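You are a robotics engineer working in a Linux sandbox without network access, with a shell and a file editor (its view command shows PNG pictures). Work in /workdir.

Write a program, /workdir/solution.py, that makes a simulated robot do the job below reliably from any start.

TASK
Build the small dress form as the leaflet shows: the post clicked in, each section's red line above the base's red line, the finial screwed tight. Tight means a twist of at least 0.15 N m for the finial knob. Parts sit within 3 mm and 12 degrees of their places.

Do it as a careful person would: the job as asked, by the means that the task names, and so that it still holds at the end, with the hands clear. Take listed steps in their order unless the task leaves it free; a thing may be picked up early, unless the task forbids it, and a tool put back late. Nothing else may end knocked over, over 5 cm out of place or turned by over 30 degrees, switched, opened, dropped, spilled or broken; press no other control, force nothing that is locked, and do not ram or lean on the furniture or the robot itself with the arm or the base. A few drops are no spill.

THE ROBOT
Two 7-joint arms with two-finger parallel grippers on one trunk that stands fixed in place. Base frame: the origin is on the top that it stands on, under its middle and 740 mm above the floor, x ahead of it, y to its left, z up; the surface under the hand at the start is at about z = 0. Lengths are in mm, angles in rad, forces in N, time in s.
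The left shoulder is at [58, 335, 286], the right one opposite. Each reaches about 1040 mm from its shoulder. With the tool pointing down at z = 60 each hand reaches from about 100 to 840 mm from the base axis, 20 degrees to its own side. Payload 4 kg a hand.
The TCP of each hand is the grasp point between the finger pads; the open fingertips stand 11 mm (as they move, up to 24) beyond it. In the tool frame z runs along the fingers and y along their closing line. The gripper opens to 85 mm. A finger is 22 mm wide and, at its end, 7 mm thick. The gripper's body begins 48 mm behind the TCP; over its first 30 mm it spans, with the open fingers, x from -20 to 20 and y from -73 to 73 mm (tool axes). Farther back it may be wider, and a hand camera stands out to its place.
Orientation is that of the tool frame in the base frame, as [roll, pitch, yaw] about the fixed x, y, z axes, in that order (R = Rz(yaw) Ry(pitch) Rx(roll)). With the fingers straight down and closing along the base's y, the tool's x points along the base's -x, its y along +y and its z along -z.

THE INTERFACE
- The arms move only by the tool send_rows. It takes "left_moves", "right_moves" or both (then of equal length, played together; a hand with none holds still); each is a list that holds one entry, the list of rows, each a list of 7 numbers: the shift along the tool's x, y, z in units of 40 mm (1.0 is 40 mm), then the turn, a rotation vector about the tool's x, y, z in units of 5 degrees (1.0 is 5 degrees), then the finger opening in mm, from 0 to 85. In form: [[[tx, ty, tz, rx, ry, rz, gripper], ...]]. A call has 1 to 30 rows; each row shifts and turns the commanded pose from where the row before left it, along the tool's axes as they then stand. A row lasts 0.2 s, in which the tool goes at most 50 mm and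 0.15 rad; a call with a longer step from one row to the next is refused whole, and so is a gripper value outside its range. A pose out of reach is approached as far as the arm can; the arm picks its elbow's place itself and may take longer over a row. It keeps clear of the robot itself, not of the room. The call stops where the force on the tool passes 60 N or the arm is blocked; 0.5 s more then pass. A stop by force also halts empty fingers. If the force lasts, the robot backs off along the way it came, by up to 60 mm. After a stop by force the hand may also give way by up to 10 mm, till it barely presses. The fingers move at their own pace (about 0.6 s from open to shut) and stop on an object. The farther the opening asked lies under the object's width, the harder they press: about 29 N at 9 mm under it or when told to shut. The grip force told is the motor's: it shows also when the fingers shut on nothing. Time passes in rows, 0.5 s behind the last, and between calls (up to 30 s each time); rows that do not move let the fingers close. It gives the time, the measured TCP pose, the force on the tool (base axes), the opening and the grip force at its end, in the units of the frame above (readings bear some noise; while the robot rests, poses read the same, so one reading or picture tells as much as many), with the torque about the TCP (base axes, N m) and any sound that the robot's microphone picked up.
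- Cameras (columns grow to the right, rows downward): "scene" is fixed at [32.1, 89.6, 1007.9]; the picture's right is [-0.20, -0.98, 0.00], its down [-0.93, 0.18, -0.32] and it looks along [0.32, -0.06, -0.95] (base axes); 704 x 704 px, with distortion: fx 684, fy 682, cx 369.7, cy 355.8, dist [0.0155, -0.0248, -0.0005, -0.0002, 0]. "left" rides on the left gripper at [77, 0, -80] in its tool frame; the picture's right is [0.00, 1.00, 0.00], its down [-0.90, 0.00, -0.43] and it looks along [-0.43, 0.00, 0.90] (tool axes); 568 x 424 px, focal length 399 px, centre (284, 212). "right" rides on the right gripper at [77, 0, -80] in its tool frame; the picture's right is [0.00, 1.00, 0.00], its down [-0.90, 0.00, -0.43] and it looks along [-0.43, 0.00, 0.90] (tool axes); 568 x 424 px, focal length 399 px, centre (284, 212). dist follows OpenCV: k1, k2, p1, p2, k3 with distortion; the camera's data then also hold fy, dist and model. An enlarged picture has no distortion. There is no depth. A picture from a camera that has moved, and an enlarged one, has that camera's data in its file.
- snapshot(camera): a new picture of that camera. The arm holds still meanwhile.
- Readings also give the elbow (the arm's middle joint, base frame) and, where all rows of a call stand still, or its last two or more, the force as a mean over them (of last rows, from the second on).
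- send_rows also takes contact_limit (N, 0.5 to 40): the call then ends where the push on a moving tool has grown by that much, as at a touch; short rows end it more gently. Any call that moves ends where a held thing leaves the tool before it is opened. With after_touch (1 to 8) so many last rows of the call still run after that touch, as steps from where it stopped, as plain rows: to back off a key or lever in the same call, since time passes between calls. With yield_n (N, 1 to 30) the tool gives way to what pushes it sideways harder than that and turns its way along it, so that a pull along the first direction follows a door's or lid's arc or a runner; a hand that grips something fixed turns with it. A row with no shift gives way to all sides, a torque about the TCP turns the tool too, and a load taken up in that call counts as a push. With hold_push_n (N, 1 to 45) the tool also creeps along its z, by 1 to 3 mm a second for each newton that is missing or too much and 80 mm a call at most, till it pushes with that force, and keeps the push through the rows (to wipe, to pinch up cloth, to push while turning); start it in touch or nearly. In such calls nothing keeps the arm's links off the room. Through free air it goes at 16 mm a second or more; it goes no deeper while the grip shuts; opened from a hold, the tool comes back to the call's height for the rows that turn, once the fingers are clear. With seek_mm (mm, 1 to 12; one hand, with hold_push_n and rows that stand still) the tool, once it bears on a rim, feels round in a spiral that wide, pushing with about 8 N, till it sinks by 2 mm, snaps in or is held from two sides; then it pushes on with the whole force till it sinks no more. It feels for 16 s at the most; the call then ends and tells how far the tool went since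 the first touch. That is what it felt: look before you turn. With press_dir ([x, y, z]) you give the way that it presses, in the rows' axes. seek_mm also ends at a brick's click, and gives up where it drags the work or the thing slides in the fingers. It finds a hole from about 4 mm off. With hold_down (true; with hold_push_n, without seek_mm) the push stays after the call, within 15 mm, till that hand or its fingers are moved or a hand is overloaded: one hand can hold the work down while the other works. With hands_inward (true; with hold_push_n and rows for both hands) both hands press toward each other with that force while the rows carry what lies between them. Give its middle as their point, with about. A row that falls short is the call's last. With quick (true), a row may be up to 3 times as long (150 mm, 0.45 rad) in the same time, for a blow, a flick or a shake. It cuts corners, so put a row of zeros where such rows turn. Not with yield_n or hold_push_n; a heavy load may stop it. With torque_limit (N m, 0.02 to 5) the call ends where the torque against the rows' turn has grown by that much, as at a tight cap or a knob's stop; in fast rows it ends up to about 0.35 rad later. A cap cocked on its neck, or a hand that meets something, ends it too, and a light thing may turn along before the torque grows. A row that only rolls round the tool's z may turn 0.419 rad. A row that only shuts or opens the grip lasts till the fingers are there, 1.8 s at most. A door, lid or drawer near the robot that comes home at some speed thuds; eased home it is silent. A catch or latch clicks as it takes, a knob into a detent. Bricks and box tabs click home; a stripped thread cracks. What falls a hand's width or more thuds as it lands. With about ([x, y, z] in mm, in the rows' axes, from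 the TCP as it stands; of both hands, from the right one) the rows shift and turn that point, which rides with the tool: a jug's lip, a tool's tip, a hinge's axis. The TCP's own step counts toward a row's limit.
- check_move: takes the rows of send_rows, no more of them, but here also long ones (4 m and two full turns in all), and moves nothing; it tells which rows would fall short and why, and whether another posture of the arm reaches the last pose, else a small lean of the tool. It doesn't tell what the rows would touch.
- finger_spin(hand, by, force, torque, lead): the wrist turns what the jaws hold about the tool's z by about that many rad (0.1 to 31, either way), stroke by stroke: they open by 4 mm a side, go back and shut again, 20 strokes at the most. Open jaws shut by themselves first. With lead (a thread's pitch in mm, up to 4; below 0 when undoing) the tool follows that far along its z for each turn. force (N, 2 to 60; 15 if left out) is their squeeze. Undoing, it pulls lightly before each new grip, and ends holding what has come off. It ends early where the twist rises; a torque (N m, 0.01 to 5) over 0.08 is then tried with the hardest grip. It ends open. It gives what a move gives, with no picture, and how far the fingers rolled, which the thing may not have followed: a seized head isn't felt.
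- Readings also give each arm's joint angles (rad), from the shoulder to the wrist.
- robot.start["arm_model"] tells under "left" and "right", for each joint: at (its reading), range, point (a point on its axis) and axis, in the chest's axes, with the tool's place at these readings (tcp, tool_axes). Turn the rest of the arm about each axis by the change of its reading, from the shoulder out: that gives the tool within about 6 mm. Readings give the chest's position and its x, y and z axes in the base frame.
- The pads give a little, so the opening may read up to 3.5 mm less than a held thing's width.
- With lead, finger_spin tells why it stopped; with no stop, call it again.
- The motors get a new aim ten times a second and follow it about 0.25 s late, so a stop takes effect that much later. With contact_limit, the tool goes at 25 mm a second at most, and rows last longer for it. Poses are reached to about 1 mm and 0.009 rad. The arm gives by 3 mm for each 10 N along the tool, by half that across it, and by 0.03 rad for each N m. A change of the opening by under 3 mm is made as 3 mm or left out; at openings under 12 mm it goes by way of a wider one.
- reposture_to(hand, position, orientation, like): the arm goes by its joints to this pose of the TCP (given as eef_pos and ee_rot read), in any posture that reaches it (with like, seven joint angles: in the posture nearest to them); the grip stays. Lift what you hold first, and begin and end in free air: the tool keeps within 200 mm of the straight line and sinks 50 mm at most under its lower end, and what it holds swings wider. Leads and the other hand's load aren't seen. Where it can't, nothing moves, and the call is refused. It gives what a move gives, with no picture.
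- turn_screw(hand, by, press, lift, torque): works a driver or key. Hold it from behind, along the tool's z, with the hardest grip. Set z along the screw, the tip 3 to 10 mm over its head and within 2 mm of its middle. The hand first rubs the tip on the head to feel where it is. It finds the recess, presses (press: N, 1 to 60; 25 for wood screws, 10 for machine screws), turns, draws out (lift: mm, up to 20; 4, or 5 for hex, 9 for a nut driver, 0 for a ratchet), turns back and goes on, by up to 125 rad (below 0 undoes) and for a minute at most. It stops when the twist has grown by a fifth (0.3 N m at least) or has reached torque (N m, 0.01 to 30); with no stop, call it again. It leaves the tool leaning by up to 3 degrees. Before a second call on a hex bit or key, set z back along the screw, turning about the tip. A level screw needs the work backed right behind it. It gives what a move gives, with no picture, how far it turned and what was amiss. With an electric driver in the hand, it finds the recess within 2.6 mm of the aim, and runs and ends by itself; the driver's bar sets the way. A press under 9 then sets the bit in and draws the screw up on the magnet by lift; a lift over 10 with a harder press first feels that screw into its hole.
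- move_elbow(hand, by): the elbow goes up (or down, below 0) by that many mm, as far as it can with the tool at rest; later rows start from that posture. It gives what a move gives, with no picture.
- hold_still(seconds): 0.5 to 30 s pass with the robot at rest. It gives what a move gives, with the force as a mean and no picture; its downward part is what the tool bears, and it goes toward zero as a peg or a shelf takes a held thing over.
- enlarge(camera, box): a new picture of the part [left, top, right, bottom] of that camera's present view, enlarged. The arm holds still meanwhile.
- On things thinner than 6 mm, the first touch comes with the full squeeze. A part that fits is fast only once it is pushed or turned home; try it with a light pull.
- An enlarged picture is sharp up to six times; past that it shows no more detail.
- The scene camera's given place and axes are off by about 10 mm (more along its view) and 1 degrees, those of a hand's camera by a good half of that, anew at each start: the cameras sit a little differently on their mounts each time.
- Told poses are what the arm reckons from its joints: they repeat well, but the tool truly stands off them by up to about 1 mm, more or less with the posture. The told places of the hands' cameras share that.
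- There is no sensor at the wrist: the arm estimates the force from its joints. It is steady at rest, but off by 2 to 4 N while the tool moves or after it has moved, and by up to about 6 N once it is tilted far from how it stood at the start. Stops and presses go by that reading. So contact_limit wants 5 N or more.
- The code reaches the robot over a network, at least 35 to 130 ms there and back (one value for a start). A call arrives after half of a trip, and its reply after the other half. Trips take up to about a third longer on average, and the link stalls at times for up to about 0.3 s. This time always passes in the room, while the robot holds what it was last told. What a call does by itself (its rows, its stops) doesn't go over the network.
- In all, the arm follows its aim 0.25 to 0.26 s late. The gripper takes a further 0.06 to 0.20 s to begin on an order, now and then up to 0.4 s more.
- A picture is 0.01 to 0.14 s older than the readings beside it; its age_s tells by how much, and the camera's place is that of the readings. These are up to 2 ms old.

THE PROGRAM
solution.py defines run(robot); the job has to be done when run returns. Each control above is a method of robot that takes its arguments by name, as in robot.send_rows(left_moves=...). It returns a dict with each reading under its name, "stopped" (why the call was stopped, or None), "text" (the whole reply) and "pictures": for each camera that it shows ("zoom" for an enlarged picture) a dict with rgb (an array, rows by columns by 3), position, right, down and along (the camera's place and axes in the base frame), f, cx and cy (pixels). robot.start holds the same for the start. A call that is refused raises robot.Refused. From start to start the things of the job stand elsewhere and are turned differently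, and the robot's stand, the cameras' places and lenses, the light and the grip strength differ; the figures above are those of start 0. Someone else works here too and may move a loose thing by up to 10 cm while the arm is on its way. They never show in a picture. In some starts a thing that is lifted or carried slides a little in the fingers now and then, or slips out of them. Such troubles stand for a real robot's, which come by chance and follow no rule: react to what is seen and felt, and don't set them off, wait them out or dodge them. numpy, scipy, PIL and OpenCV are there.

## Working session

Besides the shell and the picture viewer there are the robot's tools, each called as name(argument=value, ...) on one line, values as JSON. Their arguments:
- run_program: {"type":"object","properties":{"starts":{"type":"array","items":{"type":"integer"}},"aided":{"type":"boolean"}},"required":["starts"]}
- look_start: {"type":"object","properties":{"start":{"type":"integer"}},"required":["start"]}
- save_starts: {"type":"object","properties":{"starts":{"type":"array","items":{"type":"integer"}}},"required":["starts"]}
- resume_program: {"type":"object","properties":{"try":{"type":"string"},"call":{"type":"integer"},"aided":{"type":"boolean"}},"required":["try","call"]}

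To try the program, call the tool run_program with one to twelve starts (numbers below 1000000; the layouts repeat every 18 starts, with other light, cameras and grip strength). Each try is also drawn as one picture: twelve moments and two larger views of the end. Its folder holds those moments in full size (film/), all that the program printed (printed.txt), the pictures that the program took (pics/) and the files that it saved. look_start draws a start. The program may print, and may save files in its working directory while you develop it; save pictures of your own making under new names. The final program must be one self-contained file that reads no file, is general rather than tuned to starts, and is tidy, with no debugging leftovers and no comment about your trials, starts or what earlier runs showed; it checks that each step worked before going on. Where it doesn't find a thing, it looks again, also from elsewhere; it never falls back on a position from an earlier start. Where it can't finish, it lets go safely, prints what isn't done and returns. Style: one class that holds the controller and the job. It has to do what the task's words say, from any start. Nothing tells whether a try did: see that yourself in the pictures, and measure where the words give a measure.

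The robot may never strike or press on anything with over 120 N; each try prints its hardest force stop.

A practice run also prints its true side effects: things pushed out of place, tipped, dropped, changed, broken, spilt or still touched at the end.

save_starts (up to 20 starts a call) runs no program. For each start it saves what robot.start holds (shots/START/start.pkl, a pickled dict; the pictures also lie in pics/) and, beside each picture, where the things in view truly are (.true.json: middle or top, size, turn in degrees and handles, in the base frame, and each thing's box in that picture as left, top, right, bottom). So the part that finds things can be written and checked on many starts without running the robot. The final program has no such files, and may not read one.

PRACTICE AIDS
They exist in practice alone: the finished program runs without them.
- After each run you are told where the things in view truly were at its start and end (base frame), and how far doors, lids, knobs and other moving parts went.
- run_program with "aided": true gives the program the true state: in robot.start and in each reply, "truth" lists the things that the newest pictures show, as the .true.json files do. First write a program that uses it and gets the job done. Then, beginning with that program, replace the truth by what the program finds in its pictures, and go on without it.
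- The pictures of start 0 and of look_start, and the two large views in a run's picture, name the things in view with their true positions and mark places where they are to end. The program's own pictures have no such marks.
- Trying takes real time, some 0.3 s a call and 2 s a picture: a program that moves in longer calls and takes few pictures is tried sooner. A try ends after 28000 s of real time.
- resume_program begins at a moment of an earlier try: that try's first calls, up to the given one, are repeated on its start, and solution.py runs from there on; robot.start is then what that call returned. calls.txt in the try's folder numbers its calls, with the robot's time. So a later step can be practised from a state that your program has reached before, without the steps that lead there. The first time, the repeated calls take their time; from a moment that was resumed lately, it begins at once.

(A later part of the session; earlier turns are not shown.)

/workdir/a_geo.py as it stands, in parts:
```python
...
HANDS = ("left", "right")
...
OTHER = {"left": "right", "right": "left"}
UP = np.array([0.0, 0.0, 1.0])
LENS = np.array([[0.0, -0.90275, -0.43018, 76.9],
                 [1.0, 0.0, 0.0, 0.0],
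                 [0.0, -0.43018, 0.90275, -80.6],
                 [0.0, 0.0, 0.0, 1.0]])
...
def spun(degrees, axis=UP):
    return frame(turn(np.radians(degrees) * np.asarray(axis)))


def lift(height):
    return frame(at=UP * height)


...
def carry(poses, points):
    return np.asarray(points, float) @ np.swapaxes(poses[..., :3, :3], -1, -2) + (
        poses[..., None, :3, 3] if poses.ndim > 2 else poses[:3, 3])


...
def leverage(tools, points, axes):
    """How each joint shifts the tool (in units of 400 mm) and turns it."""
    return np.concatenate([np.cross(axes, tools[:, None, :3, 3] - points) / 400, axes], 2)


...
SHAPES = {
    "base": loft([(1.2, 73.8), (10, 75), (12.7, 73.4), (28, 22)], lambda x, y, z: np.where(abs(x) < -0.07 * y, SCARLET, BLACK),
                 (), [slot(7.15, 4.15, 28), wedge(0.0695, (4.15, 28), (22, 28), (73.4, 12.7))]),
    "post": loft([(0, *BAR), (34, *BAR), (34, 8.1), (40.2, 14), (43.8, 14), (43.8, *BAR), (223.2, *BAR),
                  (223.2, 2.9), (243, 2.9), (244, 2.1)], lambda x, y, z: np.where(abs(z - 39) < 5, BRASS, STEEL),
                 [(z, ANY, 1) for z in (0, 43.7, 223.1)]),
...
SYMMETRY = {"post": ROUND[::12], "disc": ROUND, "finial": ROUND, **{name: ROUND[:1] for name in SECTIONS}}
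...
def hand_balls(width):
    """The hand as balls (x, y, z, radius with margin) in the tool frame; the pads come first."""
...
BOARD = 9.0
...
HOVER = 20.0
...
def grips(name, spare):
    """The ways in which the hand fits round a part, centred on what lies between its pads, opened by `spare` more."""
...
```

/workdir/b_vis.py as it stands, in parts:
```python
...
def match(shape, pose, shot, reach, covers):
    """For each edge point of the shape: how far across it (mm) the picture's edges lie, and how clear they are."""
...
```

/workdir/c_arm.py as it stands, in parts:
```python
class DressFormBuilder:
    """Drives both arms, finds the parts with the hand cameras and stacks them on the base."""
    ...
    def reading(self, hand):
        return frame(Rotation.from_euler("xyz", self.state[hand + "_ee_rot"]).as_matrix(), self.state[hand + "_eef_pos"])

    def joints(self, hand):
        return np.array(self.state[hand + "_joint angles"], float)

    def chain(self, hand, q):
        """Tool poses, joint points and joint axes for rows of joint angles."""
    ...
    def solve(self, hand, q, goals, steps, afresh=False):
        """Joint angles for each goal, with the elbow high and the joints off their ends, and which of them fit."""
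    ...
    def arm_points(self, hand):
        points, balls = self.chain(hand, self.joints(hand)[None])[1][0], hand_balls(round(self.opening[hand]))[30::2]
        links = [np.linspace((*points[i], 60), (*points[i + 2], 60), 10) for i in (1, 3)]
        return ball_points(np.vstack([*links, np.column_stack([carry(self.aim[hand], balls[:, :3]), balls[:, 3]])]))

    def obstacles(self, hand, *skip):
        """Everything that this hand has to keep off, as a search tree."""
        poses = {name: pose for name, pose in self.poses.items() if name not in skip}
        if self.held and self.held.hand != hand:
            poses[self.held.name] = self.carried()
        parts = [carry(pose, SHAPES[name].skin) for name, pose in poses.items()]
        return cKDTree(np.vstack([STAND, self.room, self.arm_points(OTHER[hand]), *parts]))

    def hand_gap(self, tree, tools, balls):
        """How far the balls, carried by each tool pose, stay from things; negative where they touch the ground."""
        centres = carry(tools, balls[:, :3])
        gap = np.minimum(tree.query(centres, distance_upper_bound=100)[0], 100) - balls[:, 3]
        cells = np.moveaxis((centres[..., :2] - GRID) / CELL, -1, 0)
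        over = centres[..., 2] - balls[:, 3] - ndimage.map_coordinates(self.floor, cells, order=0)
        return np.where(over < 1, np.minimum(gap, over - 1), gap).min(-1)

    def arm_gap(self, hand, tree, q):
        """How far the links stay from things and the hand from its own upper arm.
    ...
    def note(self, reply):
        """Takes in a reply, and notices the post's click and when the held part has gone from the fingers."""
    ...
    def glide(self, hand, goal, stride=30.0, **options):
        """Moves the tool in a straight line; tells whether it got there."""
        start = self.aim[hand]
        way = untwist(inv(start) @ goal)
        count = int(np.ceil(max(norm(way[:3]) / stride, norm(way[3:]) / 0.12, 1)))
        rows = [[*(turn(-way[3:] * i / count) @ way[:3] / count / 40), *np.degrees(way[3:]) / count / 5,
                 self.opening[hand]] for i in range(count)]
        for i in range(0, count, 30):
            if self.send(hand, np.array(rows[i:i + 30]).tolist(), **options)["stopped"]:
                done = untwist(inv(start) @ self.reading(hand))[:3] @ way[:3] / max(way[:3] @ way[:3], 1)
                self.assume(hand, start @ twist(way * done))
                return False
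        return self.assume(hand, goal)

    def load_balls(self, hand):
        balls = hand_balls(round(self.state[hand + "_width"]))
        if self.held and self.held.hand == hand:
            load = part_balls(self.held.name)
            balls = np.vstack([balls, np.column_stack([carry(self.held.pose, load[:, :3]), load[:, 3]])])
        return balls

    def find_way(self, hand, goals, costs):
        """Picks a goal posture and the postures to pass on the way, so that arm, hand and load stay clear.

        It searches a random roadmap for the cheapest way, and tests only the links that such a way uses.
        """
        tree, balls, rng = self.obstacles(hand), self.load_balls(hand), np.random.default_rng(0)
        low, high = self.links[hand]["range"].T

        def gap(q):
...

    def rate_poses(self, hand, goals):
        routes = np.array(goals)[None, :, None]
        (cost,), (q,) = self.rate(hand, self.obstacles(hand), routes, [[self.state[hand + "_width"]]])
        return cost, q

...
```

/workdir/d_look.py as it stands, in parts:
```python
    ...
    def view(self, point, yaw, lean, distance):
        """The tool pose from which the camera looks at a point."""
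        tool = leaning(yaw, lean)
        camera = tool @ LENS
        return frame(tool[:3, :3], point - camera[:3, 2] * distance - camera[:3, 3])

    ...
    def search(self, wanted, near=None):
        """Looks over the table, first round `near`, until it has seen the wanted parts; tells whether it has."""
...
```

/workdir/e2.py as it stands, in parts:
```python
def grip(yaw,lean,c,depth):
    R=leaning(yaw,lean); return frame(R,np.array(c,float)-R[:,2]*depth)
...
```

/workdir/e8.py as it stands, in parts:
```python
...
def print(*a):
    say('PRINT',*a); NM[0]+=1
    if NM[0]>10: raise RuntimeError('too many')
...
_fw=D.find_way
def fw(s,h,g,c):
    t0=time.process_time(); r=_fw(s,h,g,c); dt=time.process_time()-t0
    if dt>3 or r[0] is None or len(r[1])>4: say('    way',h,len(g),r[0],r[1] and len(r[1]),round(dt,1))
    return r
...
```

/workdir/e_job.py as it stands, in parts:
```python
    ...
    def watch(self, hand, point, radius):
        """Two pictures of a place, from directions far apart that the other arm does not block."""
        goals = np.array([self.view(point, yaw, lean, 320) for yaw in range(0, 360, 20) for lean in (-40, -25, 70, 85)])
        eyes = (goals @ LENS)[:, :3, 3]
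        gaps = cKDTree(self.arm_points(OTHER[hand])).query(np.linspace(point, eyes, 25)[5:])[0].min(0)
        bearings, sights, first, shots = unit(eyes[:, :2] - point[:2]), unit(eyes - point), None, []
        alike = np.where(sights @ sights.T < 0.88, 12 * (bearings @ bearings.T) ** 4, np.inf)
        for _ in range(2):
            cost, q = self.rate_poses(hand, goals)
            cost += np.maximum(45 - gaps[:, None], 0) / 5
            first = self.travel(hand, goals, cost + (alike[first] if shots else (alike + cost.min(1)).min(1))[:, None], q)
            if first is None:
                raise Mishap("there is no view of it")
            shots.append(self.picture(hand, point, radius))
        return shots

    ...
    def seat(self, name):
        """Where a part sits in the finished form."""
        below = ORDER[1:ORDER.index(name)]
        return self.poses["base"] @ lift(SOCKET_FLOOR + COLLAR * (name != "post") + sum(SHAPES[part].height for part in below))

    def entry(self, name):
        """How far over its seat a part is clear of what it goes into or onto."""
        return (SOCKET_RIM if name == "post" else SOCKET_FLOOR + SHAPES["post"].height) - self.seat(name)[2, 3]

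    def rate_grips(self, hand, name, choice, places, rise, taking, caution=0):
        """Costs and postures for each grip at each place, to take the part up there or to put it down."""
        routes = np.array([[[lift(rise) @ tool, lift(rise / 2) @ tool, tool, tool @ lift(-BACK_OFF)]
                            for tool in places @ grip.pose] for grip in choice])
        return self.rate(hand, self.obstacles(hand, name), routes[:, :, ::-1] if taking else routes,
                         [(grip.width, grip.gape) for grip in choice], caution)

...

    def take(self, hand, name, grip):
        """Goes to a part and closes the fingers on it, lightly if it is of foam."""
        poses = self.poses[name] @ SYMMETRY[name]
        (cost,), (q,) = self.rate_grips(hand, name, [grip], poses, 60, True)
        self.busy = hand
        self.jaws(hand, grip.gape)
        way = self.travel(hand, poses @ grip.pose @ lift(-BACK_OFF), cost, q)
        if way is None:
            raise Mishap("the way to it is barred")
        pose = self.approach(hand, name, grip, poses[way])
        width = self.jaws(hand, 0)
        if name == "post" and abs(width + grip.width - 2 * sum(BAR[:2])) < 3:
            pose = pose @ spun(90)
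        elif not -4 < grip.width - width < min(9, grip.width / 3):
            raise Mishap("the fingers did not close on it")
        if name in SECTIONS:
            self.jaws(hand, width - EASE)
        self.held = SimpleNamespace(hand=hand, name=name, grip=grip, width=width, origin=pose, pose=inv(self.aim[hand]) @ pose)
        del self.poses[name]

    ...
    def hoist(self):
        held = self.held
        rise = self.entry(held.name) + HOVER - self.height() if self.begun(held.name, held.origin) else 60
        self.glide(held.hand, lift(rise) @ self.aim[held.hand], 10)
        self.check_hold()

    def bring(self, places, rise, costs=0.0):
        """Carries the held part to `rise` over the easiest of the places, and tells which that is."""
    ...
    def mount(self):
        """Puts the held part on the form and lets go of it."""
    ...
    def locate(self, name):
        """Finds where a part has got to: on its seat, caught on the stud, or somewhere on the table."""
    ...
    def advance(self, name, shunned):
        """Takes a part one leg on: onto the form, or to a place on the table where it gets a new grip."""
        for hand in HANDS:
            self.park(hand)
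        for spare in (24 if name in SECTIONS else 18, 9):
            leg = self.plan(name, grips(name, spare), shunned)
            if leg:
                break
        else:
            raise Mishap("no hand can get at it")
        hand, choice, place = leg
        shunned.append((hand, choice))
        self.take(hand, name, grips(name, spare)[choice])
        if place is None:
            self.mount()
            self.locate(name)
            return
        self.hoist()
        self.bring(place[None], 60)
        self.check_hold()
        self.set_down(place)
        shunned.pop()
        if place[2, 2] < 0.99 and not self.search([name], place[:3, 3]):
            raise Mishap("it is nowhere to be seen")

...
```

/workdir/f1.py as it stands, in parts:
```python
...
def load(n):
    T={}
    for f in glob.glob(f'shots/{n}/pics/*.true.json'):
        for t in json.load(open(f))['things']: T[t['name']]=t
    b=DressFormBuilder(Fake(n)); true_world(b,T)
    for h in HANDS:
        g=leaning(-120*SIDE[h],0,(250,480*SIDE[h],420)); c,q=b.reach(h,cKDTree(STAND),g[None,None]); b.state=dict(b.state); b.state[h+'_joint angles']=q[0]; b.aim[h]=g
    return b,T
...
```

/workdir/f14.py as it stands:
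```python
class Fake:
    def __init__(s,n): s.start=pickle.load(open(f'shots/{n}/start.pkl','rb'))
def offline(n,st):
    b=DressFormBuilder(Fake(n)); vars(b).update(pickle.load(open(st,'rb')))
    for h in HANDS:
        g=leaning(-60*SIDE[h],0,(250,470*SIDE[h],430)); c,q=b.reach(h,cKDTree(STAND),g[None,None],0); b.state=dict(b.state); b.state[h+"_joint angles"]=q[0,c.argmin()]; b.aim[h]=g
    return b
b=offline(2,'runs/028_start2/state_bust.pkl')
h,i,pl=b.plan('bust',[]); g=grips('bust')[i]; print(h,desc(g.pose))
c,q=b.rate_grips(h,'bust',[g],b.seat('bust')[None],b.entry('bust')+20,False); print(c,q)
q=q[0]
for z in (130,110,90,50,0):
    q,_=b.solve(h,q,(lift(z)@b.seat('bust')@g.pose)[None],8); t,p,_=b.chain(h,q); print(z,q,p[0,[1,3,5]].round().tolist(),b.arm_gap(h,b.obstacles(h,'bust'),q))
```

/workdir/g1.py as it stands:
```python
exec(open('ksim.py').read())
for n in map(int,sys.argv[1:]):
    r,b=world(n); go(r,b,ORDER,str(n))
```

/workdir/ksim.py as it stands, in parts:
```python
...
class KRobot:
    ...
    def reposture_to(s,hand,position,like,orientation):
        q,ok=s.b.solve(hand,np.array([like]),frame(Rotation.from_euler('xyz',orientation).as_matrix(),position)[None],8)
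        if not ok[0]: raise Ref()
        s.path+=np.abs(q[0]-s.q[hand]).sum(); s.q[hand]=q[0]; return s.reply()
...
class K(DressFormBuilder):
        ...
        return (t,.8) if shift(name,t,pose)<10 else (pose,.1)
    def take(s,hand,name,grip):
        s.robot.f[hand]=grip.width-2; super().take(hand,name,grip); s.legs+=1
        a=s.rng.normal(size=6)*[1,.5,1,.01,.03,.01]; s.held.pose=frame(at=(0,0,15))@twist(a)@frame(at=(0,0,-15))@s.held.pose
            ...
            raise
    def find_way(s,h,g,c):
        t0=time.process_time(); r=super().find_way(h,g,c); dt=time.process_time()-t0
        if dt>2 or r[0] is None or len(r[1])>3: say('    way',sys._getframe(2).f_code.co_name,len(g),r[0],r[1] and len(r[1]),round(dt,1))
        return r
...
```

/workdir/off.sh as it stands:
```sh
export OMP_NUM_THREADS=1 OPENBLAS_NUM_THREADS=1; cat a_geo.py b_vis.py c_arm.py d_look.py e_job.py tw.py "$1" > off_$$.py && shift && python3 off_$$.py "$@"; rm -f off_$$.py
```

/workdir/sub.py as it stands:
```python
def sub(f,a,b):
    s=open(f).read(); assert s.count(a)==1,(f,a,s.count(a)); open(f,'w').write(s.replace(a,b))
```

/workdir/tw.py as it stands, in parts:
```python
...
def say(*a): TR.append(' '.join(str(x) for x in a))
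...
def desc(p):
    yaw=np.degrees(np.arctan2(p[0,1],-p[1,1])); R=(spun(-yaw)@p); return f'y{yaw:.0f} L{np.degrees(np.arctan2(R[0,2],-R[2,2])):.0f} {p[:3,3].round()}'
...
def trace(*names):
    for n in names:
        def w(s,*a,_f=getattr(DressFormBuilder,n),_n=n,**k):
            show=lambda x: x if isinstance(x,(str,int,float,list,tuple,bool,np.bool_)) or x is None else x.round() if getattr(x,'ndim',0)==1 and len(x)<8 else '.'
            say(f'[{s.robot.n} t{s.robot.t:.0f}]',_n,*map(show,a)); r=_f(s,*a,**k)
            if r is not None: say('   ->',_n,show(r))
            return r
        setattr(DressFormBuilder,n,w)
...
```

```bash
cd /workdir && cat > f27.py <<'E'
exec(open('f14.py').read().split("b=offline")[0])
def case(n,name,run):
    b=DressFormBuilder(Fake(n%18)); vars(b).update(pickle.load(open(f'runs/037_start{n}/state_{name}.pkl','rb')))
    b.state=pickle.load(open(f'runs/{run}_start{n}/now.pkl','rb')); b.aim={h:b.reading(h) for h in HANDS}
    h='right' if name=='post' else 'left'; pose=lift(b.entry(name)+HOVER)@b.seat(name)
    b.held=SimpleNamespace(hand=h,name=name,pose=inv(b.aim[h])@pose); del b.poses[name]; return b,OTHER[h],pose
for n,name,run in ((39,'post','038'),(43,'hip','039'),(45,'waist','040')):
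    b,hand,pose=case(n,name,run); point=carry(lift(-10)@pose,UP*min(SHAPES[name].height/4,15))
    print(n,'holder',desc(b.aim[OTHER[hand]]),b.joints(OTHER[hand]),'watcher',desc(b.aim[hand]),b.joints(hand))
    goals=np.array([b.view(point,yaw,lean,320) for yaw in range(0,360,20) for lean in (-40,-25,70,85)])
    cost,q=b.rate_poses(hand,goals); eyes=(goals@LENS)[:,:3,3]
    gaps=cKDTree(b.arm_points(OTHER[hand])).query(np.linspace(point,eyes,25)[5:])[0].min(0)
    for i in np.where(np.isfinite(cost.min(1)))[0]:
        d=eyes[i]-point; print('  ',desc(goals[i]),'bearing',round(np.degrees(np.arctan2(d[1],d[0]))),'elev',round(np.degrees(np.arcsin(d[2]/320))),'cost',cost[i].min().round(1),'gap',gaps[i].round(),q[i,cost[i].argmin()])
E
sh off.sh f27.py
```

```text
39 holder y76 L-45 [224. -86. 137.] [ 1.42  0.8   0.48  1.65 -0.07  1.5   0.42] watcher y20 L-25 [355. -46. 216.] [ 0.81  0.63  0.24  1.37 -0.5   1.45 -0.8 ]
   y0 L-25 [364. -95. 216.] bearing 0 elev 40 cost 1.5 gap 29.0 [ 0.68  0.82 -0.21  1.01 -0.17  1.61 -0.83]
   y20 L-25 [356. -46. 216.] bearing 20 elev 40 cost 0.0 gap 18.0 [ 0.81  0.63  0.25  1.37 -0.5   1.45 -0.8 ]
   y20 L70 [  57. -155.  181.] bearing -160 elev 45 cost 1.3 gap 67.0 [ 2.32  1.24  0.79  1.02  0.27  1.75 -2.09]
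   y20 L85 [  31. -164.  132.] bearing -160 elev 30 cost 4.0 gap 87.0 [ 2.3   1.54  0.87  0.73  0.28  1.97 -2.07]
   y120 L-25 [150.  29. 216.] bearing 120 elev 40 cost 2.3 gap 23.0 [-0.23  0.33 -1.92  2.38 -2.21 -0.71 -1.28]
   y140 L-40 [ 83.  21. 173.] bearing 140 elev 25 cost 2.0 gap 50.0 [ 1.51  0.33 -0.82  2.47  1.24  1.02  0.51]
   y140 L-25 [112.  -3. 216.] bearing 140 elev 40 cost 0.5 gap 20.0 [ 0.74  0.15 -1.11  2.23  0.77  0.81  1.47]
   y180 L-40 [ 41. -95. 173.] bearing 180 elev 25 cost 1.8 gap 77.0 [ 2.79  1.19  1.57  1.72  2.59 -1.21 -1.22]
   y180 L-25 [ 78. -95. 216.] bearing 180 elev 40 cost 1.8 gap 56.0 [ 1.55  0.47 -0.41  1.7   0.62  1.24  0.94]
   y-160 L-40 [  52. -157.  173.] bearing -160 elev 25 cost 1.5 gap 93.0 [ 2.46  1.24  1.46  1.27  2.62 -1.56 -1.56]
   y-120 L70 [309.  56. 181.] bearing 60 elev 45 cost 1.5 gap 4.0 [-0.39  0.91 -0.65  2.03 -0.73  1.01  2.53]
   y-120 L85 [322.  80. 132.] bearing 60 elev 30 cost 1.1 gap 15.0 [-0.11  1.12 -0.09  1.9   2.18 -1.48 -0.15]
43 holder y-97 L-38 [318.  -8. 303.] [1.41 0.73 0.56 1.09 0.1  1.89 0.82] watcher y-60 L-40 [ 408. -148.  396.] [-0.24  0.36 -0.38  1.39 -0.51  1.69 -1.18]
   y20 L70 [154. -52. 404.] bearing -160 elev 45 cost 0.4 gap 2.0 [ 0.36 -0.76 -1.21  2.2   0.58  0.86 -1.58]
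   y20 L85 [128. -61. 354.] bearing -160 elev 30 cost 1.0 gap 2.0 [ 0.17 -0.75 -1.85  2.35  0.91  1.04 -2.35]
   y80 L85 [ 283. -191.  354.] bearing -100 elev 30 cost 3.4 gap 4.0 [-1.43  0.51 -0.86  2.47 -0.97  1.32  2.67]
   y100 L85 [ 353. -191.  354.] bearing -80 elev 30 cost 2.2 gap 7.0 [-0.75  0.59 -0.43  2.03  2.21 -1.62 -0.59]
   y120 L70 [ 406. -144.  404.] bearing -60 elev 45 cost 0.3 gap 2.0 [-0.62  0.69 -0.86  1.48 -0.63  1.65  1.97]
   y120 L85 [ 419. -167.  354.] bearing -60 elev 30 cost 1.1 gap 9.0 [-0.65  0.94 -0.83  1.52 -0.66  1.65  2.12]
   y-160 L-40 [149. -54. 396.] bearing -160 elev 25 cost 0.4 gap 7.0 [-0.13  0.26 -2.32  1.95  0.85  1.62  1.19]
   y-140 L-40 [ 180. -108.  396.] bearing -140 elev 25 cost 0.6 gap 7.0 [-0.45  0.59 -2.78  2.15  0.89  1.63  1.47]
   y-60 L-40 [ 408. -149.  396.] bearing -60 elev 25 cost 0.0 gap 16.0 [-0.38  0.39 -0.6   1.38 -0.44  1.65 -1.24]
   y-40 L-25 [428. -84. 438.] bearing -40 elev 40 cost 0.9 gap 1.0 [-0.02  0.55 -0.77  0.92 -0.06  1.89 -1.4 ]
   y-20 L85 [128.  77. 354.] bearing 160 elev 30 cost 2.6 gap 20.0 [ 2.51  1.05  1.09  1.43  0.5   1.63 -1.91]
45 holder y-114 L-45 [316. -36. 303.] [1.53 0.77 0.55 1.08 0.26 1.84 0.97] watcher y-80 L-40 [ 347. -213.  396.] [-0.15  0.06  0.11  1.75 -0.64  1.65 -1.09]
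   y20 L85 [ 126. -105.  354.] bearing -160 elev 30 cost 1.4 gap 5.0 [ 0.34 -0.75 -1.8   2.42  0.83  1.1  -2.33]
   y80 L85 [ 281. -235.  354.] bearing -100 elev 30 cost 1.2 gap 4.0 [-1.58  0.58 -0.92  2.38 -0.82  1.36  2.57]
   y100 L70 [ 346. -208.  404.] bearing -80 elev 45 cost 1.1 gap 1.0 [-0.97  0.36 -0.68  1.88 -0.82  1.65  2.24]
   y100 L85 [ 351. -235.  354.] bearing -80 elev 30 cost 0.5 gap 15.0 [-0.91  0.64 -0.53  1.96  2.32 -1.65 -0.65]
   y120 L70 [ 403. -187.  404.] bearing -60 elev 45 cost 0.4 gap 1.0 [-0.78  0.78 -1.06  1.45 -0.49  1.66  1.89]
   y120 L85 [ 417. -211.  354.] bearing -60 elev 30 cost 0.8 gap 3.0 [-0.75  0.98 -0.9   1.49 -0.57  1.7   2.08]
   y-80 L-40 [ 347. -213.  396.] bearing -80 elev 25 cost 0.8 gap 22.0 [-0.22  0.06  0.02  1.75 -0.63  1.65 -1.1 ]
   y-60 L-40 [ 406. -192.  396.] bearing -60 elev 25 cost 0.2 gap 4.0 [-0.59  0.44 -0.8   1.38 -0.35  1.68 -1.24]
   y-60 L-25 [ 387. -160.  438.] bearing -60 elev 40 cost 0.2 gap 2.0 [-0.44  0.29 -0.82  1.29 -0.23  1.72 -1.44]
   y-40 L-40 [ 454. -152.  396.] bearing -40 elev 25 cost 1.3 gap 6.0 [-0.24  0.7  -0.78  0.97 -0.18  1.93 -1.22]
   y-40 L-25 [ 425. -128.  438.] bearing -40 elev 40 cost 2.0 gap 2.0 [-0.29  0.8  -1.63  0.98 -2.7  -1.97  1.39]
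```

```bash
cd /workdir && python3 - <<'E'
import glob,re,collections
st=collections.defaultdict(list); loc=collections.defaultdict(list)
for f in sorted(glob.glob('runs/03[367]_start*/trace.txt')):
    L=open(f).read().split('\n'); cur=None; g=None; tag=f.split('/')[1][1:].replace('_start','s')
    for i,l in enumerate(L):
        m=re.search(r'\] install (\w+)',l)
        if m: cur=m[1]
        m=re.match(r'  plan \w+ (y\S+ L\S+ \[.*?\])',l)
        if m: g=(cur,re.sub(r'\s+',' ',m[1]).replace('-0.','0.')); st[g].append('.')
        if 'slipped' in l: st[g][-1]=tag
        if l.startswith('TRUE'):
            m=re.search(r'locate \w+ 2 (\S+) \[(.*?)\].*tilt (\S+)',L[i-1]); 
            if m: loc[cur].append((float(m[1]),float(m[3])))
for k in sorted(st): print(k,len(st[k]),[x for x in st[k] if x!='.'])
for k,v in loc.items(): print(k,sorted(v)[:5],'maxtilt',sorted(t for s,t in v)[-3:])
E
```

```text
('bust', 'y0 L-30 [ 8. -3. 29.]') 1 []
('bust', 'y0 L-38 [ 0. -3. 29.]') 1 []
('bust', 'y0 L-38 [ 8. -3. 29.]') 10 []
('bust', 'y0 L-45 [ 8. -3. 29.]') 1 []
('bust', 'y0 L20 [-16. -3. 29.]') 2 []
('bust', 'y0 L45 [-8. -3. 29.]') 2 []
('bust', 'y180 L-20 [-16. -3. 29.]') 1 []
('bust', 'y180 L-30 [-8. -3. 29.]') 1 []
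('bust', 'y180 L-38 [-8. -3. 29.]') 7 []
('bust', 'y180 L-38 [0. -3. 29.]') 1 []
('bust', 'y180 L-45 [-8. -3. 29.]') 2 []
('bust', 'y180 L20 [16. -3. 29.]') 1 []
('disc', 'y0 L-20 [ 0. 0. 28.]') 6 ['37s42', '37s42']
('disc', 'y0 L-35 [ 5. 0. 27.]') 1 []
('disc', 'y0 L-50 [10. 0. 25.]') 1 []
('disc', 'y0 L0 [ 0. 0. 26.]') 14 []
('disc', 'y0 L20 [0. 0. 28.]') 8 []
('finial', 'y0 L-125 [15. 0. 11.]') 4 ['37s41']
('finial', 'y0 L-35 [10. 0. 36.]') 1 []
('finial', 'y0 L-45 [13. 0. 34.]') 8 ['36s19', '36s30']
('finial', 'y0 L-65 [16. 0. 29.]') 2 []
('finial', 'y0 L0 [ 0. 0. 28.]') 26 []
('finial', 'y0 L115 [-16. 0. 13.]') 5 ['37s44']
('finial', 'y0 L135 [-13. 0. 8.]') 2 []
('finial', 'y0 L35 [-10. 0. 36.]') 1 []
('finial', 'y0 L45 [-13. 0. 34.]') 13 ['37s44', '37s46', '37s57']
('finial', 'y0 L55 [-15. 0. 31.]') 5 []
('finial', 'y0 L65 [-16. 0. 29.]') 6 ['33s11', '37s42', '37s46']
('hip', 'y-90 L0 [ 0. 0. 52.]') 1 []
('hip', 'y0 L-20 [ 0. 2. 29.]') 1 []
('hip', 'y0 L-38 [ 8. 2. 29.]') 1 []
('hip', 'y0 L-38 [16. 1. 29.]') 7 []
('hip', 'y0 L-38 [16. 2. 29.]') 2 []
('hip', 'y0 L-45 [ 8. 2. 29.]') 2 []
('hip', 'y0 L0 [ 0. 2. 29.]') 7 []
('hip', 'y0 L20 [ 0. 2. 29.]') 2 []
('hip', 'y0 L60 [-8. 2. 29.]') 1 []
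('hip', 'y180 L-38 [-16. 1. 29.]') 2 []
('hip', 'y180 L-38 [-8. 2. 29.]') 7 ['37s41']
('hip', 'y180 L-45 [-8. 2. 29.]') 12 []
('hip', 'y180 L0 [ 0. 2. 29.]') 1 []
('hip', 'y180 L20 [ 0. 1. 29.]') 2 []
('hip', 'y180 L20 [ 0. 2. 29.]') 1 []
('post', 'y0 L-45 [ 9. 0. 89.]') 1 []
('post', 'y0 L-45 [16. 0. 96.]') 3 []
('post', 'y0 L-55 [11. 0. 87.]') 1 []
('post', 'y0 L-55 [18. 0. 93.]') 1 []
('post', 'y0 L-65 [20. 0. 89.]') 1 []
('post', 'y90 L-35 [ 0. 13. 98.]') 1 []
('post', 'y90 L-35 [ 0. 7. 91.]') 6 []
('post', 'y90 L-45 [ 0. 16. 96.]') 4 []
('post', 'y90 L-45 [ 0. 9. 169.]') 1 []
('post', 'y90 L-45 [ 0. 9. 89.]') 22 []
('post', 'y90 L-55 [ 0. 11. 87.]') 1 []
('post', 'y90 L-55 [ 0. 18. 93.]') 1 []
('post', 'y90 L-65 [ 0. 12. 85.]') 1 []
('post', 'y90 L-75 [ 0. 21. 86.]') 1 []
('post', 'y90 L55 [ 0. -18. 93.]') 1 []
('post', 'y90 L85 [ 0. -13. 81.]') 3 []
('post', 'y90 L85 [ 0. -22. 82.]') 1 []
('shoulder', 'y0 L0 [ 0. 0. 60.]') 19 ['37s43']
('shoulder', 'y150 L0 [ 0. 0. 60.]') 1 []
('shoulder', 'y180 L0 [ 0. 0. 60.]') 10 ['36s18', '37s45']
('shoulder', 'y30 L-0 [0. 0. 60.]') 1 []
('shoulder', 'y90 L0 [0. 0. 60.]') 1 []
('waist', 'y-90 L20 [ 0. 3. 47.]') 1 []
('waist', 'y0 L-38 [ 8. -1. 29.]') 2 []
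('waist', 'y0 L-38 [16. -1. 29.]') 3 ['36s30']
('waist', 'y0 L-45 [ 0. -1. 29.]') 5 []
('waist', 'y0 L0 [ 0. -1. 29.]') 7 []
('waist', 'y0 L20 [ 0. -1. 29.]') 1 []
('waist', 'y0 L60 [ 0. -1. 29.]') 1 []
('waist', 'y0 L90 [ -8. -32. 23.]') 1 []
('waist', 'y129 L90 [ 0. -34. 22.]') 1 []
('waist', 'y180 L-38 [-16. -1. 29.]') 5 []
('waist', 'y180 L-45 [-8. -1. 29.]') 2 []
('waist', 'y180 L-45 [0. -1. 29.]') 18 []
('waist', 'y180 L0 [0. -1. 29.]') 4 []
('waist', 'y90 L-20 [0. 3. 47.]') 2 ['37s43']
post [(0.61, 0.7), (0.67, 0.1), (0.68, 0.1), (0.68, 0.3), (0.69, 0.4)] maxtilt [0.9, 0.9, 1.5]
hip [(0.59, 1.3), (0.6, 0.5), (0.61, 0.6), (0.63, 1.1), (0.64, 0.6)] maxtilt [0.8, 1.1, 1.3]
waist [(0.5, 0.3), (0.53, 0.5), (0.57, 0.1), (0.59, 0.5), (0.59, 0.8)] maxtilt [0.5, 0.8, 0.8]
bust [(0.57, 0.1), (0.58, 0.6), (0.59, 0.3), (0.61, 0.6), (0.62, 0.8)] maxtilt [0.7, 0.8, 1.0]
shoulder [(0.35, 1.7), (0.47, 0.4), (0.55, 0.8), (0.57, 0.4), (0.57, 0.5)] maxtilt [0.6, 0.8, 1.7]
disc [(0.53, 7.6), (0.61, 1.3), (0.65, 2.6), (0.65, 5.9), (0.72, 0.7)] maxtilt [2.6, 5.9, 7.6]
finial [(0.67, 1.2), (0.68, 1.1), (0.68, 1.5), (0.69, 2.9), (0.7, 0.6)] maxtilt [1.5, 2.0, 2.9]
```

```bash
cd /workdir && python3 - <<'E'
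import glob,re,collections
import numpy as np
for f in sorted(glob.glob('runs/03[367]_start*/trace.txt')):
    L=open(f).read().split('\n'); tag=f.split('/')[1][1:].replace('_start','s'); out=[]; prev=None
    for l in L:
        if l.startswith('  plan'): prev=None
        m=re.search(r'fit \d+ (hold_in|check_hold) (\w+) (\d) (\S+) \[(.*?)\]',l)
        if m:
            v=np.array(m[5].split(),float)
            if (np.abs(v[:3]).max()>2.8 or np.abs(v[3:]).max()>6) and m[1]=='hold_in': out.append(f"{m[2]}{m[3]}:{v[:3].round().astype(int).tolist()}/{np.abs(v[3:]).max():.0f}".replace(' ',''))
        if 'slipped' in l: out.append('SLIP-'+l.split()[1])
    print(tag,*out)
E
```

```text
33s10
33s11 shoulder2:[0,-1,-3]/4 disc2:[-1,-2,5]/6 SLIP-finial: finial1:[-1,0,1]/22 finial2:[-7,-2,2]/16 finial2:[5,-1,7]/15 finial2:[8,5,0]/9
33s2
33s4
33s6 post2:[-2,-3,-1]/3 shoulder2:[1,3,1]/3 disc2:[3,1,0]/2 finial2:[-1,0,-7]/3
33s7
33s8 post1:[0,10,-1]/11 post1:[0,10,-2]/11 shoulder2:[3,0,2]/2
33s9 post2:[2,-3,-2]/1 shoulder2:[-3,1,0]/3 finial2:[-2,0,-1]/6
36s18 bust2:[-3,-1,1]/3 SLIP-shoulder: shoulder2:[-3,-4,1]/4 disc2:[3,1,4]/2
36s19 waist2:[-3,0,-2]/2 bust2:[2,1,-3]/7 shoulder2:[3,-1,-4]/3 SLIP-finial: finial2:[-2,1,-8]/0
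36s21 post2:[-4,-3,-3]/2 post2:[4,1,4]/2 post2:[-4,-3,-3]/1 post2:[4,3,-1]/6
36s23
36s25 post2:[-1,-1,-6]/2
36s26 post2:[1,3,1]/1
36s30 SLIP-waist: disc2:[2,-1,5]/4 SLIP-finial:
36s31 hip2:[3,0,2]/1 shoulder2:[3,0,2]/1
36s32 shoulder2:[-3,4,2]/6 disc2:[0,-1,3]/1
36s33 shoulder2:[-1,3,0]/3
36s34
36s35
37s38
37s39 bust2:[-1,0,3]/3
37s40
37s41 SLIP-hip: SLIP-finial:
37s42 shoulder2:[0,3,1]/3 SLIP-disc: SLIP-disc: SLIP-finial:
37s43 SLIP-waist: SLIP-shoulder:
37s44 SLIP-finial: SLIP-finial:
37s45 post2:[1,-3,-2]/1 waist2:[1,4,-2]/2 SLIP-shoulder:
37s46 post1:[0,-3,9]/2 post1:[2,-4,8]/2 post2:[1,-4,0]/1 hip2:[-1,-1,-8]/5 hip2:[2,0,3]/2 SLIP-finial: SLIP-finial:
37s47 shoulder2:[1,3,2]/5
37s57 SLIP-finial:
37s61
```

```bash
cd /workdir && cat > p1.py <<'E'
from sub import sub
sub('c_arm.py','''        count = int(np.ceil(max(norm(way[:3]) / stride, norm(way[3:]) / 0.12, 1)))
''','''        count = int(np.ceil(max(norm(way[:3]) / stride, 250 * norm(way[3:]) / stride, 1)))
''')
sub('c_arm.py','''    def load_balls(self, hand):
        balls = hand_balls(round(self.state[hand + "_width"]))
        if self.held and self.held.hand == hand:
''','''    def laden(self, hand):
        return self.held is not None and self.held.hand == hand

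    def load_balls(self, hand):
        balls = hand_balls(round(self.state[hand + "_width"]))
        if self.laden(hand):
''')
s=open('c_arm.py').read()
a=s.index('    def find_way('); b=s.index('    def rate_poses(')
s=s[:a]+'''    def waypoints(self, hand, ends):
        """Random postures: beside and over the ends of a way, along the tool's line between them, and far afield."""
        (low, high), rng = self.links[hand]["range"].T, np.random.default_rng(len(self.trail[hand]))
        tools, picks = self.chain(hand, ends)[0], rng.integers(1, len(ends), 300)
        shares, scatter = rng.random((300, 2)), np.linspace(0.1, 1.1, 300)[:, None]
        guesses = rng.normal(ends[0] + shares[:, :1] * (ends[picks] - ends[0]), scatter ** 2).clip(low + 0.1, high - 0.1)
        between = self.chain(hand, guesses)[0]
        between[:, :3, 3] = (tools[0, :3, 3] + shares[:, [0, 0, 1]] * (tools[picks] - tools[0])[:, :3, 3]
                             + rng.uniform((-80, -80, 0), (80, 80, 100), (300, 3)) * scatter)
        aims = np.vstack([*(lift(height) @ tools for height in (40, 100, 170, 260)), tools @ lift(-80), between])
        near, fits = self.solve(hand, np.vstack([*[ends] * 5, guesses]), aims, 8)
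        far = rng.normal(ends[picks] / 2 + ends[0] / 2, scatter).clip(low + 0.1, high - 0.1)
        return np.vstack([*self.trail[hand][-16:], near[fits & ((low + 0.1 < near) & (near < high - 0.1)).all(1)], far])

    def find_way(self, hand, goals, costs, margin):
        """Picks a goal posture and the postures to pass on the way, so that arm, hand and load stay clear by the margin.

        It searches a random roadmap for the cheapest way, and tests only the links that such a way uses.
        With a load, a short and low way is the cheaper one.
        """
        tree, balls, ends = self.obstacles(hand), self.load_balls(hand), np.vstack([self.joints(hand), goals])

        def gap(q):
            tools = self.chain(hand, q)[0]
            ground = (carry(tools, balls[:, :3])[..., 2] - balls[:, 3]).min(1) - BOARD
            return np.min([self.hand_gap(tree, tools, balls), self.arm_gap(hand, tree, q), ground], 0)

        @functools.cache
        def barred(a, b, stride):
            q = np.linspace(nodes[a], nodes[b], 3 + int(np.abs(nodes[b] - nodes[a]).sum() / stride))
            need = np.min([np.minimum(margin, room[i] - 3 + 12 * np.abs(q - nodes[i]).sum(1)) for i in (a, b)], 0)
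            return (gap(q) <= need).any()

        nodes = np.vstack([ends, self.waypoints(hand, ends)])
        room = gap(nodes)
        keep = (room > margin * 0.6) | (np.arange(len(nodes)) < len(ends))
        nodes, room = nodes[keep], room[keep]
        lengths = np.abs(nodes - nodes[:, None]).sum(2) + 0.3
        if self.laden(hand):
            tools, points, axes = self.chain(hand, nodes)
            runs = 400 * (nodes - nodes[:, None]) @ leverage(tools, points, axes)[..., :3]
            risks = norm(runs, axis=2) * np.maximum(tools[:, 2, 3, None] + runs[..., 2] / 4, 60)
            lengths += (risks + risks.T) / 5000
        for _ in range(1000):
            distances, before = dijkstra(lengths, indices=0, return_predecessors=True)
            way = [1 + np.argmin(costs + distances[1:len(ends)] / 10)]
            if before[way[0]] < 0:
                break
            while way[0]:
                way.insert(0, before[way[0]])
            link = next((link for stride in (0.4, 0.06) for link in zip(way, way[1:]) if barred(*link, stride)), None)
            if link is None:
                return way[-1] - 1, list(nodes[way])
            lengths[:, link[1]] += 0.05
            lengths[link] = np.inf
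        return None, None

    def swing(self, hand, a, b, goal=None):
        """Goes from posture `a` to `b`, in parts short enough for the tool to keep a tame course; gently with a load."""
        tools, (bulge, stride) = self.chain(hand, np.linspace(a, b, 9))[0], (6, 0.5) if self.laden(hand) else (70, 1.7)
        places = tools[:, :3, 3]
        tame = (norm(places - np.linspace(places[0], places[-1], 9), axis=1).max() < bulge
                and places[:, 2].min() > places[[0, -1], 2].min() - 25 and np.abs(b - a).max() < stride)
        pose = tools[-1] if goal is None else goal
        if tame:
            if self.laden(hand) and self.glide(hand, pose, 10) and np.abs(self.joints(hand) - b).max() < 0.15:
                return True
            try:
                reply = self.robot.reposture_to(hand=hand, position=pose[:3, 3].tolist(), like=b.tolist(),
                                                orientation=Rotation.from_matrix(pose[:3, :3]).as_euler("xyz").tolist())
                self.aim[hand] = pose
                return not self.note(reply)["stopped"] and np.abs(self.joints(hand) - b).max() < 0.6
            except self.robot.Refused:
                if np.abs(b - a).max() < 0.3:
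                    return False
        return self.swing(hand, a, (a + b) / 2) and self.swing(hand, (a + b) / 2, b, goal)

    def travel(self, hand, goals, cost, q):
        """Takes the tool through free air to the cheapest goal that it can get to, and tells which, or None."""
        order = []
        for i, k in zip(*np.unravel_index(np.argsort(cost, None)[:np.isfinite(cost).sum()], cost.shape)):
            if len(order) < 48 and all(np.abs(q[i, k] - q[other]).sum() > 0.5 for other in order):
                order.append((i, k))
        for count, margin in ((12, 25), (48, 25), (48, 15), (48, 15)):
            some = tuple(np.transpose(order[:count]))
            best, way = self.find_way(hand, q[some], cost[some], margin) if order else (None, None)
            if way is not None:
                i = order.pop(best)[0]
                self.trail[hand] += way
                if all(self.swing(hand, a, b, goals[i] if b is way[-1] else None) for a, b in zip(way, way[1:])):
                    return i
        return None

'''+s[b:]
open('c_arm.py','w').write(s)

sub('e_job.py','''        goals = np.array([self.view(point, yaw, lean, 320) for yaw in range(0, 360, 20) for lean in (-40, -25, 70, 85)])
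        eyes = (goals @ LENS)[:, :3, 3]
''','''        ways = np.array(list(itertools.product(range(0, 360, 20), (-40, -25), (320, 430), (0, 90, 180, 270))))
        goals = np.array([self.view(point, *way[:3]) @ LENS @ spun(way[3]) @ inv(LENS) for way in ways])
        eyes = (goals @ LENS)[:, :3, 3]
''')
sub('e_job.py','''        alike = np.where(sights @ sights.T < 0.88, 12 * (bearings @ bearings.T) ** 4, np.inf)
''','''        alike = 12 * (bearings @ bearings.T) ** 4 + np.interp(sights @ sights.T, (0.8, 0.97, 0.98), (0, 30, 1000))
''')
sub('e_job.py','''            cost += np.maximum(45 - gaps[:, None], 0) / 5
''','''            cost += np.maximum(45 - gaps[:, None], 0) / 5 + ways[:, 2:3] / 100
''')
sub('e_job.py','''    def take(self, hand, name, grip):
        """Goes to a part and closes the fingers on it, lightly if it is of foam."""
        poses = self.poses[name] @ SYMMETRY[name]
        (cost,), (q,) = self.rate_grips(hand, name, [grip], poses, 60, True)
''','''    def take(self, hand, name, grip, target, rise):
        """Goes to a part, in a posture from which the way to the target is short, and closes the fingers on it."""
        poses = self.poses[name] @ SYMMETRY[name]
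        (cost,), (q,) = self.rate_grips(hand, name, [grip], poses, 60, True)
        strain, later = self.rate_grips(hand, name, [grip], target @ SYMMETRY[name], rise, False)
        cost += (strain.ravel() + 0.5 * np.abs(q[:, :, None] - later.reshape(-1, 7)).sum(3)).min(2)
''')
sub('e_job.py','''        self.take(hand, name, grips(name, spare)[choice])
        if place is None:
            self.mount()
            self.locate(name)
            return
        self.hoist()
        self.bring(place[None], 60)
''','''        if place is None:
            self.take(hand, name, grips(name, spare)[choice], self.seat(name), self.entry(name) + HOVER)
            self.mount()
            self.locate(name)
            return
        self.take(hand, name, grips(name, spare)[choice], place, 60)
        self.hoist()
        place = self.bring(place @ SYMMETRY[name], 60)
''')
sub('ksim.py','''    def take(s,hand,name,grip):
        s.robot.f[hand]=grip.width-2; super().take(hand,name,grip); s.legs+=1''','''    def take(s,hand,name,grip,*a):
        s.robot.f[hand]=grip.width-2; super().take(hand,name,grip,*a); s.legs+=1''')
sub('ksim.py','''    def find_way(s,h,g,c):
        t0=time.process_time(); r=super().find_way(h,g,c); dt=time.process_time()-t0
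''','''    def find_way(s,h,g,c,*a):
        t0=time.process_time(); r=super().find_way(h,g,c,*a); dt=time.process_time()-t0
        if s.held and s.held.hand==h and r[1]:
            q=np.vstack([np.linspace(a,b,20) for a,b in zip(r[1],r[1][1:])]); p=s.chain(h,q)[0][:,:3,3]; d=norm(np.diff(p,axis=0),axis=1)
            say('    carry',s.held.name,'len',round(d.sum()),'chord',round(norm(p[-1]-p[0])),'z',p[[0,-1],2].round(),'max',round(p[:,2].max()),'mean',round((d*p[1:,2]).sum()/d.sum()),'joints',np.abs(np.diff(q,axis=0)).sum().round(1),'nodes',len(r[1]))
''')
sub('e8.py','''def fw(s,h,g,c):
    t0=time.process_time(); r=_fw(s,h,g,c); dt=time.process_time()-t0
''','''def fw(s,h,g,c,*a):
    t0=time.process_time(); r=_fw(s,h,g,c,*a); dt=time.process_time()-t0
    if s.held and s.held.hand==h and r[1]:
        q=np.vstack([np.linspace(a,b,20) for a,b in zip(r[1],r[1][1:])]); p=s.chain(h,q)[0][:,:3,3]; d=norm(np.diff(p,axis=0),axis=1)
        say('    carry len',round(d.sum()),'chord',round(norm(p[-1]-p[0])),'z',p[[0,-1],2].round(),'max',round(p[:,2].max()),'joints',np.abs(np.diff(q,axis=0)).sum().round(1))
''')
E
python3 p1.py && (timeout 550 sh off.sh g1.py 3 7 > v/o1.txt 2>&1 & timeout 550 sh off.sh g1.py 9 6 > v/o2.txt 2>&1; wait); cat v/o1.txt v/o2.txt; grep -h "carry\|None None" v/k_3.txt v/k_7.txt v/k_9.txt v/k_6.txt
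```

```text
3 ok legs 11 calls 412 path 345 short 0 cpu 187 []
7 ok legs 13 calls 513 path 429 short 0 cpu 323 ['waist: there is no view of it', 'bust: there is no view of it']
9 ok legs 9 calls 330 path 290 short 0 cpu 144 []
6 ok legs 9 calls 317 path 281 short 0 cpu 137 []
    carry post len 240 chord 233 z [ 96. 136.] max 141 mean 120 joints 7.4 nodes 4
    way watch 12 None None 5.0
    carry hip len 46 chord 46 z [98. 98.] max 98 mean 98 joints 1.2 nodes 2
    carry hip len 516 chord 390 z [ 98. 304.] max 344 mean 212 joints 8.4 nodes 6
    carry waist len 6 chord 6 z [98. 98.] max 98 mean 98 joints 3.2 nodes 2
    carry waist len 394 chord 313 z [ 98. 302.] max 342 mean 229 joints 6.2 nodes 5
    carry bust len 342 chord 276 z [ 98. 301.] max 306 mean 207 joints 6.6 nodes 5
    carry shoulder len 517 chord 420 z [129. 334.] max 374 mean 231 joints 6.4 nodes 5
    carry disc len 345 chord 296 z [ 95. 300.] max 314 mean 203 joints 2.7 nodes 4
    way watch 12 None None 4.7
    carry finial len 25 chord 8 z [95. 93.] max 95 mean 94 joints 4.7 nodes 3
    carry finial len 323 chord 305 z [97. 92.] max 111 mean 92 joints 6.9 nodes 4
    carry finial len 481 chord 454 z [ 88. 303.] max 303 mean 182 joints 6.8 nodes 4
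    way bring 12 None None 17.4
    way bring 12 None None 18.6
    carry post len 225 chord 218 z [ 96. 137.] max 137 mean 124 joints 6.6 nodes 3
    carry hip len 13 chord 12 z [98. 98.] max 98 mean 97 joints 1.0 nodes 2
    carry hip len 431 chord 296 z [ 98. 301.] max 361 mean 234 joints 13.3 nodes 5
    carry waist len 425 chord 303 z [ 98. 303.] max 329 mean 242 joints 13.3 nodes 4
    way watch 12 None None 5.1
    way watch 48 None None 5.5
    way watch 48 None None 7.0
    way watch 48 None None 8.8
    carry waist len 358 chord 303 z [303.  98.] max 327 mean 226 joints 7.2 nodes 5
    carry waist len 80 chord 66 z [ 96. 104.] max 104 mean 98 joints 7.7 nodes 4
    carry waist len 336 chord 289 z [ 98. 304.] max 310 mean 215 joints 2.7 nodes 4
    carry bust len 373 chord 316 z [ 98. 302.] max 303 mean 236 joints 4.6 nodes 4
    way watch 12 None None 7.1
    way watch 48 None None 8.3
    way watch 48 None None 9.4
    way watch 48 None None 8.0
    carry bust len 374 chord 317 z [302.  97.] max 303 mean 232 joints 4.8 nodes 4
    carry bust len 378 chord 323 z [ 89. 303.] max 304 mean 230 joints 4.8 nodes 4
    carry shoulder len 497 chord 406 z [129. 334.] max 363 mean 263 joints 10.8 nodes 4
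    carry disc len 334 chord 300 z [ 95. 300.] max 309 mean 221 joints 2.6 nodes 4
    carry finial len 99 chord 96 z [95. 94.] max 95 mean 93 joints 4.8 nodes 2
    carry finial len 93 chord 6 z [ 97. 102.] max 119 mean 110 joints 5.5 nodes 4
    carry finial len 313 chord 290 z [ 97. 302.] max 308 mean 216 joints 2.5 nodes 4
    carry post len 262 chord 249 z [ 96. 135.] max 145 mean 119 joints 5.8 nodes 3
    carry hip len 58 chord 44 z [98. 97.] max 107 mean 98 joints 3.6 nodes 3
    carry hip len 473 chord 367 z [ 98. 304.] max 368 mean 238 joints 5.7 nodes 3
    carry waist len 424 chord 319 z [ 98. 303.] max 362 mean 241 joints 6.8 nodes 3
    carry bust len 372 chord 324 z [ 98. 303.] max 314 mean 234 joints 4.2 nodes 3
    carry shoulder len 537 chord 438 z [129. 332.] max 372 mean 233 joints 4.3 nodes 5
    carry disc len 306 chord 274 z [ 95. 300.] max 300 mean 228 joints 1.7 nodes 3
    carry finial len 20 chord 15 z [ 97. 100.] max 101 mean 99 joints 4.6 nodes 2
    carry finial len 461 chord 423 z [ 97. 302.] max 302 mean 202 joints 4.6 nodes 3
    carry post len 257 chord 231 z [ 98. 135.] max 148 mean 120 joints 7.7 nodes 5
    carry hip len 411 chord 334 z [ 98. 304.] max 344 mean 238 joints 3.6 nodes 5
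    carry waist len 9 chord 7 z [98. 97.] max 98 mean 97 joints 2.3 nodes 2
    carry waist len 409 chord 283 z [ 98. 302.] max 359 mean 236 joints 7.4 nodes 4
    carry bust len 373 chord 335 z [ 98. 302.] max 303 mean 221 joints 3.7 nodes 4
    carry shoulder len 470 chord 386 z [129. 335.] max 375 mean 264 joints 3.8 nodes 3
    carry disc len 296 chord 254 z [ 95. 301.] max 301 mean 228 joints 2.1 nodes 3
    carry finial len 94 chord 94 z [94. 94.] max 97 mean 96 joints 4.3 nodes 2
    carry finial len 447 chord 394 z [ 88. 303.] max 303 mean 178 joints 2.6 nodes 4
```

```bash
cd /workdir && grep -n "def waypoints\|def laden" c_arm.py && grep -v "^    fit" v/k_7.txt | sed -n '1,60p' | cut -c1-140
```

```text
189:    def laden(self, hand):
199:    def waypoints(self, hand, ends):
  plan post right y90 L-45 [ 0.  9. 89.] 18 None cpu 8
    way take 4 0 3 3.3
    way bring 12 None None 17.4
    way bring 12 None None 18.6
    carry post len 225 chord 218 z [ 96. 137.] max 137 mean 124 joints 6.6 nodes 3
    way bring 12 8 3 14.7
  plan hip right y180 L-20 [ 0.  1. 29.] 24 [332.  236.   31.5] tilt 0.0 yaw 60.0 cpu 6
    carry hip len 13 chord 12 z [98. 98.] max 98 mean 97 joints 1.0 nodes 2
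  plan hip left y180 L-45 [-8.  2. 29.] 24 None cpu 4
    carry hip len 431 chord 296 z [ 98. 301.] max 361 mean 234 joints 13.3 nodes 5
    way bring 8 0 5 5.2
  plan waist left y0 L-45 [ 0. -1. 29.] 24 None cpu 5
    carry waist len 425 chord 303 z [ 98. 303.] max 329 mean 242 joints 13.3 nodes 4
    way bring 4 0 4 5.2
    way watch 12 None None 5.1
    way watch 48 None None 5.5
    way watch 48 None None 7.0
    way watch 48 None None 8.8
PRINT waist: there is no view of it; trying again
    carry waist len 358 chord 303 z [303.  98.] max 327 mean 226 joints 7.2 nodes 5
    way bring 12 0 5 2.8
  plan waist left y180 L25 [ 3. -1. 36.] 24 [364.  204.   31.5] tilt 0.0 yaw -120.0 cpu 9
    carry waist len 80 chord 66 z [ 96. 104.] max 104 mean 98 joints 7.7 nodes 4
    way bring 7 5 4 0.6
  plan waist left y180 L-45 [-0. -1. 29.] 24 None cpu 8
    carry waist len 336 chord 289 z [ 98. 304.] max 310 mean 215 joints 2.7 nodes 4
    way bring 10 0 4 3.2
  plan bust left y0 L-38 [ 8. -3. 29.] 24 None cpu 5
    carry bust len 373 chord 316 z [ 98. 302.] max 303 mean 236 joints 4.6 nodes 4
    way bring 4 0 4 5.4
    way watch 12 None None 7.1
    way watch 48 None None 8.3
    way watch 48 None None 9.4
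    way watch 48 None None 8.0
PRINT bust: there is no view of it; trying again
    carry bust len 374 chord 317 z [302.  97.] max 303 mean 232 joints 4.8 nodes 4
    way bring 12 0 4 2.7
  plan bust left y0 L-38 [ 0. -3. 29.] 24 None cpu 3
    carry bust len 378 chord 323 z [ 89. 303.] max 304 mean 230 joints 4.8 nodes 4
    way bring 4 0 4 4.2
    way watch 12 9 3 2.7
  plan shoulder left y0 L0 [ 0.  0. 60.] 24 None cpu 2
    carry shoulder len 497 chord 406 z [129. 334.] max 363 mean 263 joints 10.8 nodes 4
    way bring 6 0 4 8.7
  plan disc left y0 L0 [ 0.  0. 26.] 18 None cpu 8
    carry disc len 334 chord 300 z [ 95. 300.] max 309 mean 221 joints 2.6 nodes 4
    way bring 12 1 4 7.6
    way watch 12 1 4 2.0
  plan finial right y0 L135 [-13.  -0.   8.] 18 [ 299.2 -194.6   22.5] tilt 82.0 yaw 120.0 cpu 11
    carry finial len 99 chord 96 z [95. 94.] max 95 mean 93 joints 4.8 nodes 2
  plan finial right y0 L45 [-13.   0.  34.] 18 [ 300. -196.   26.] tilt 0.0 yaw 120.0 cpu 8
    carry finial len 93 chord 6 z [ 97. 102.] max 119 mean 110 joints 5.5 nodes 4
    way bring 12 0 4 0.4
  plan finial left y0 L0 [ 0.  0. 28.] 18 None cpu 9
    carry finial len 313 chord 290 z [ 97. 302.] max 308 mean 216 joints 2.5 nodes 4
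    way bring 12 0 4 7.1
```

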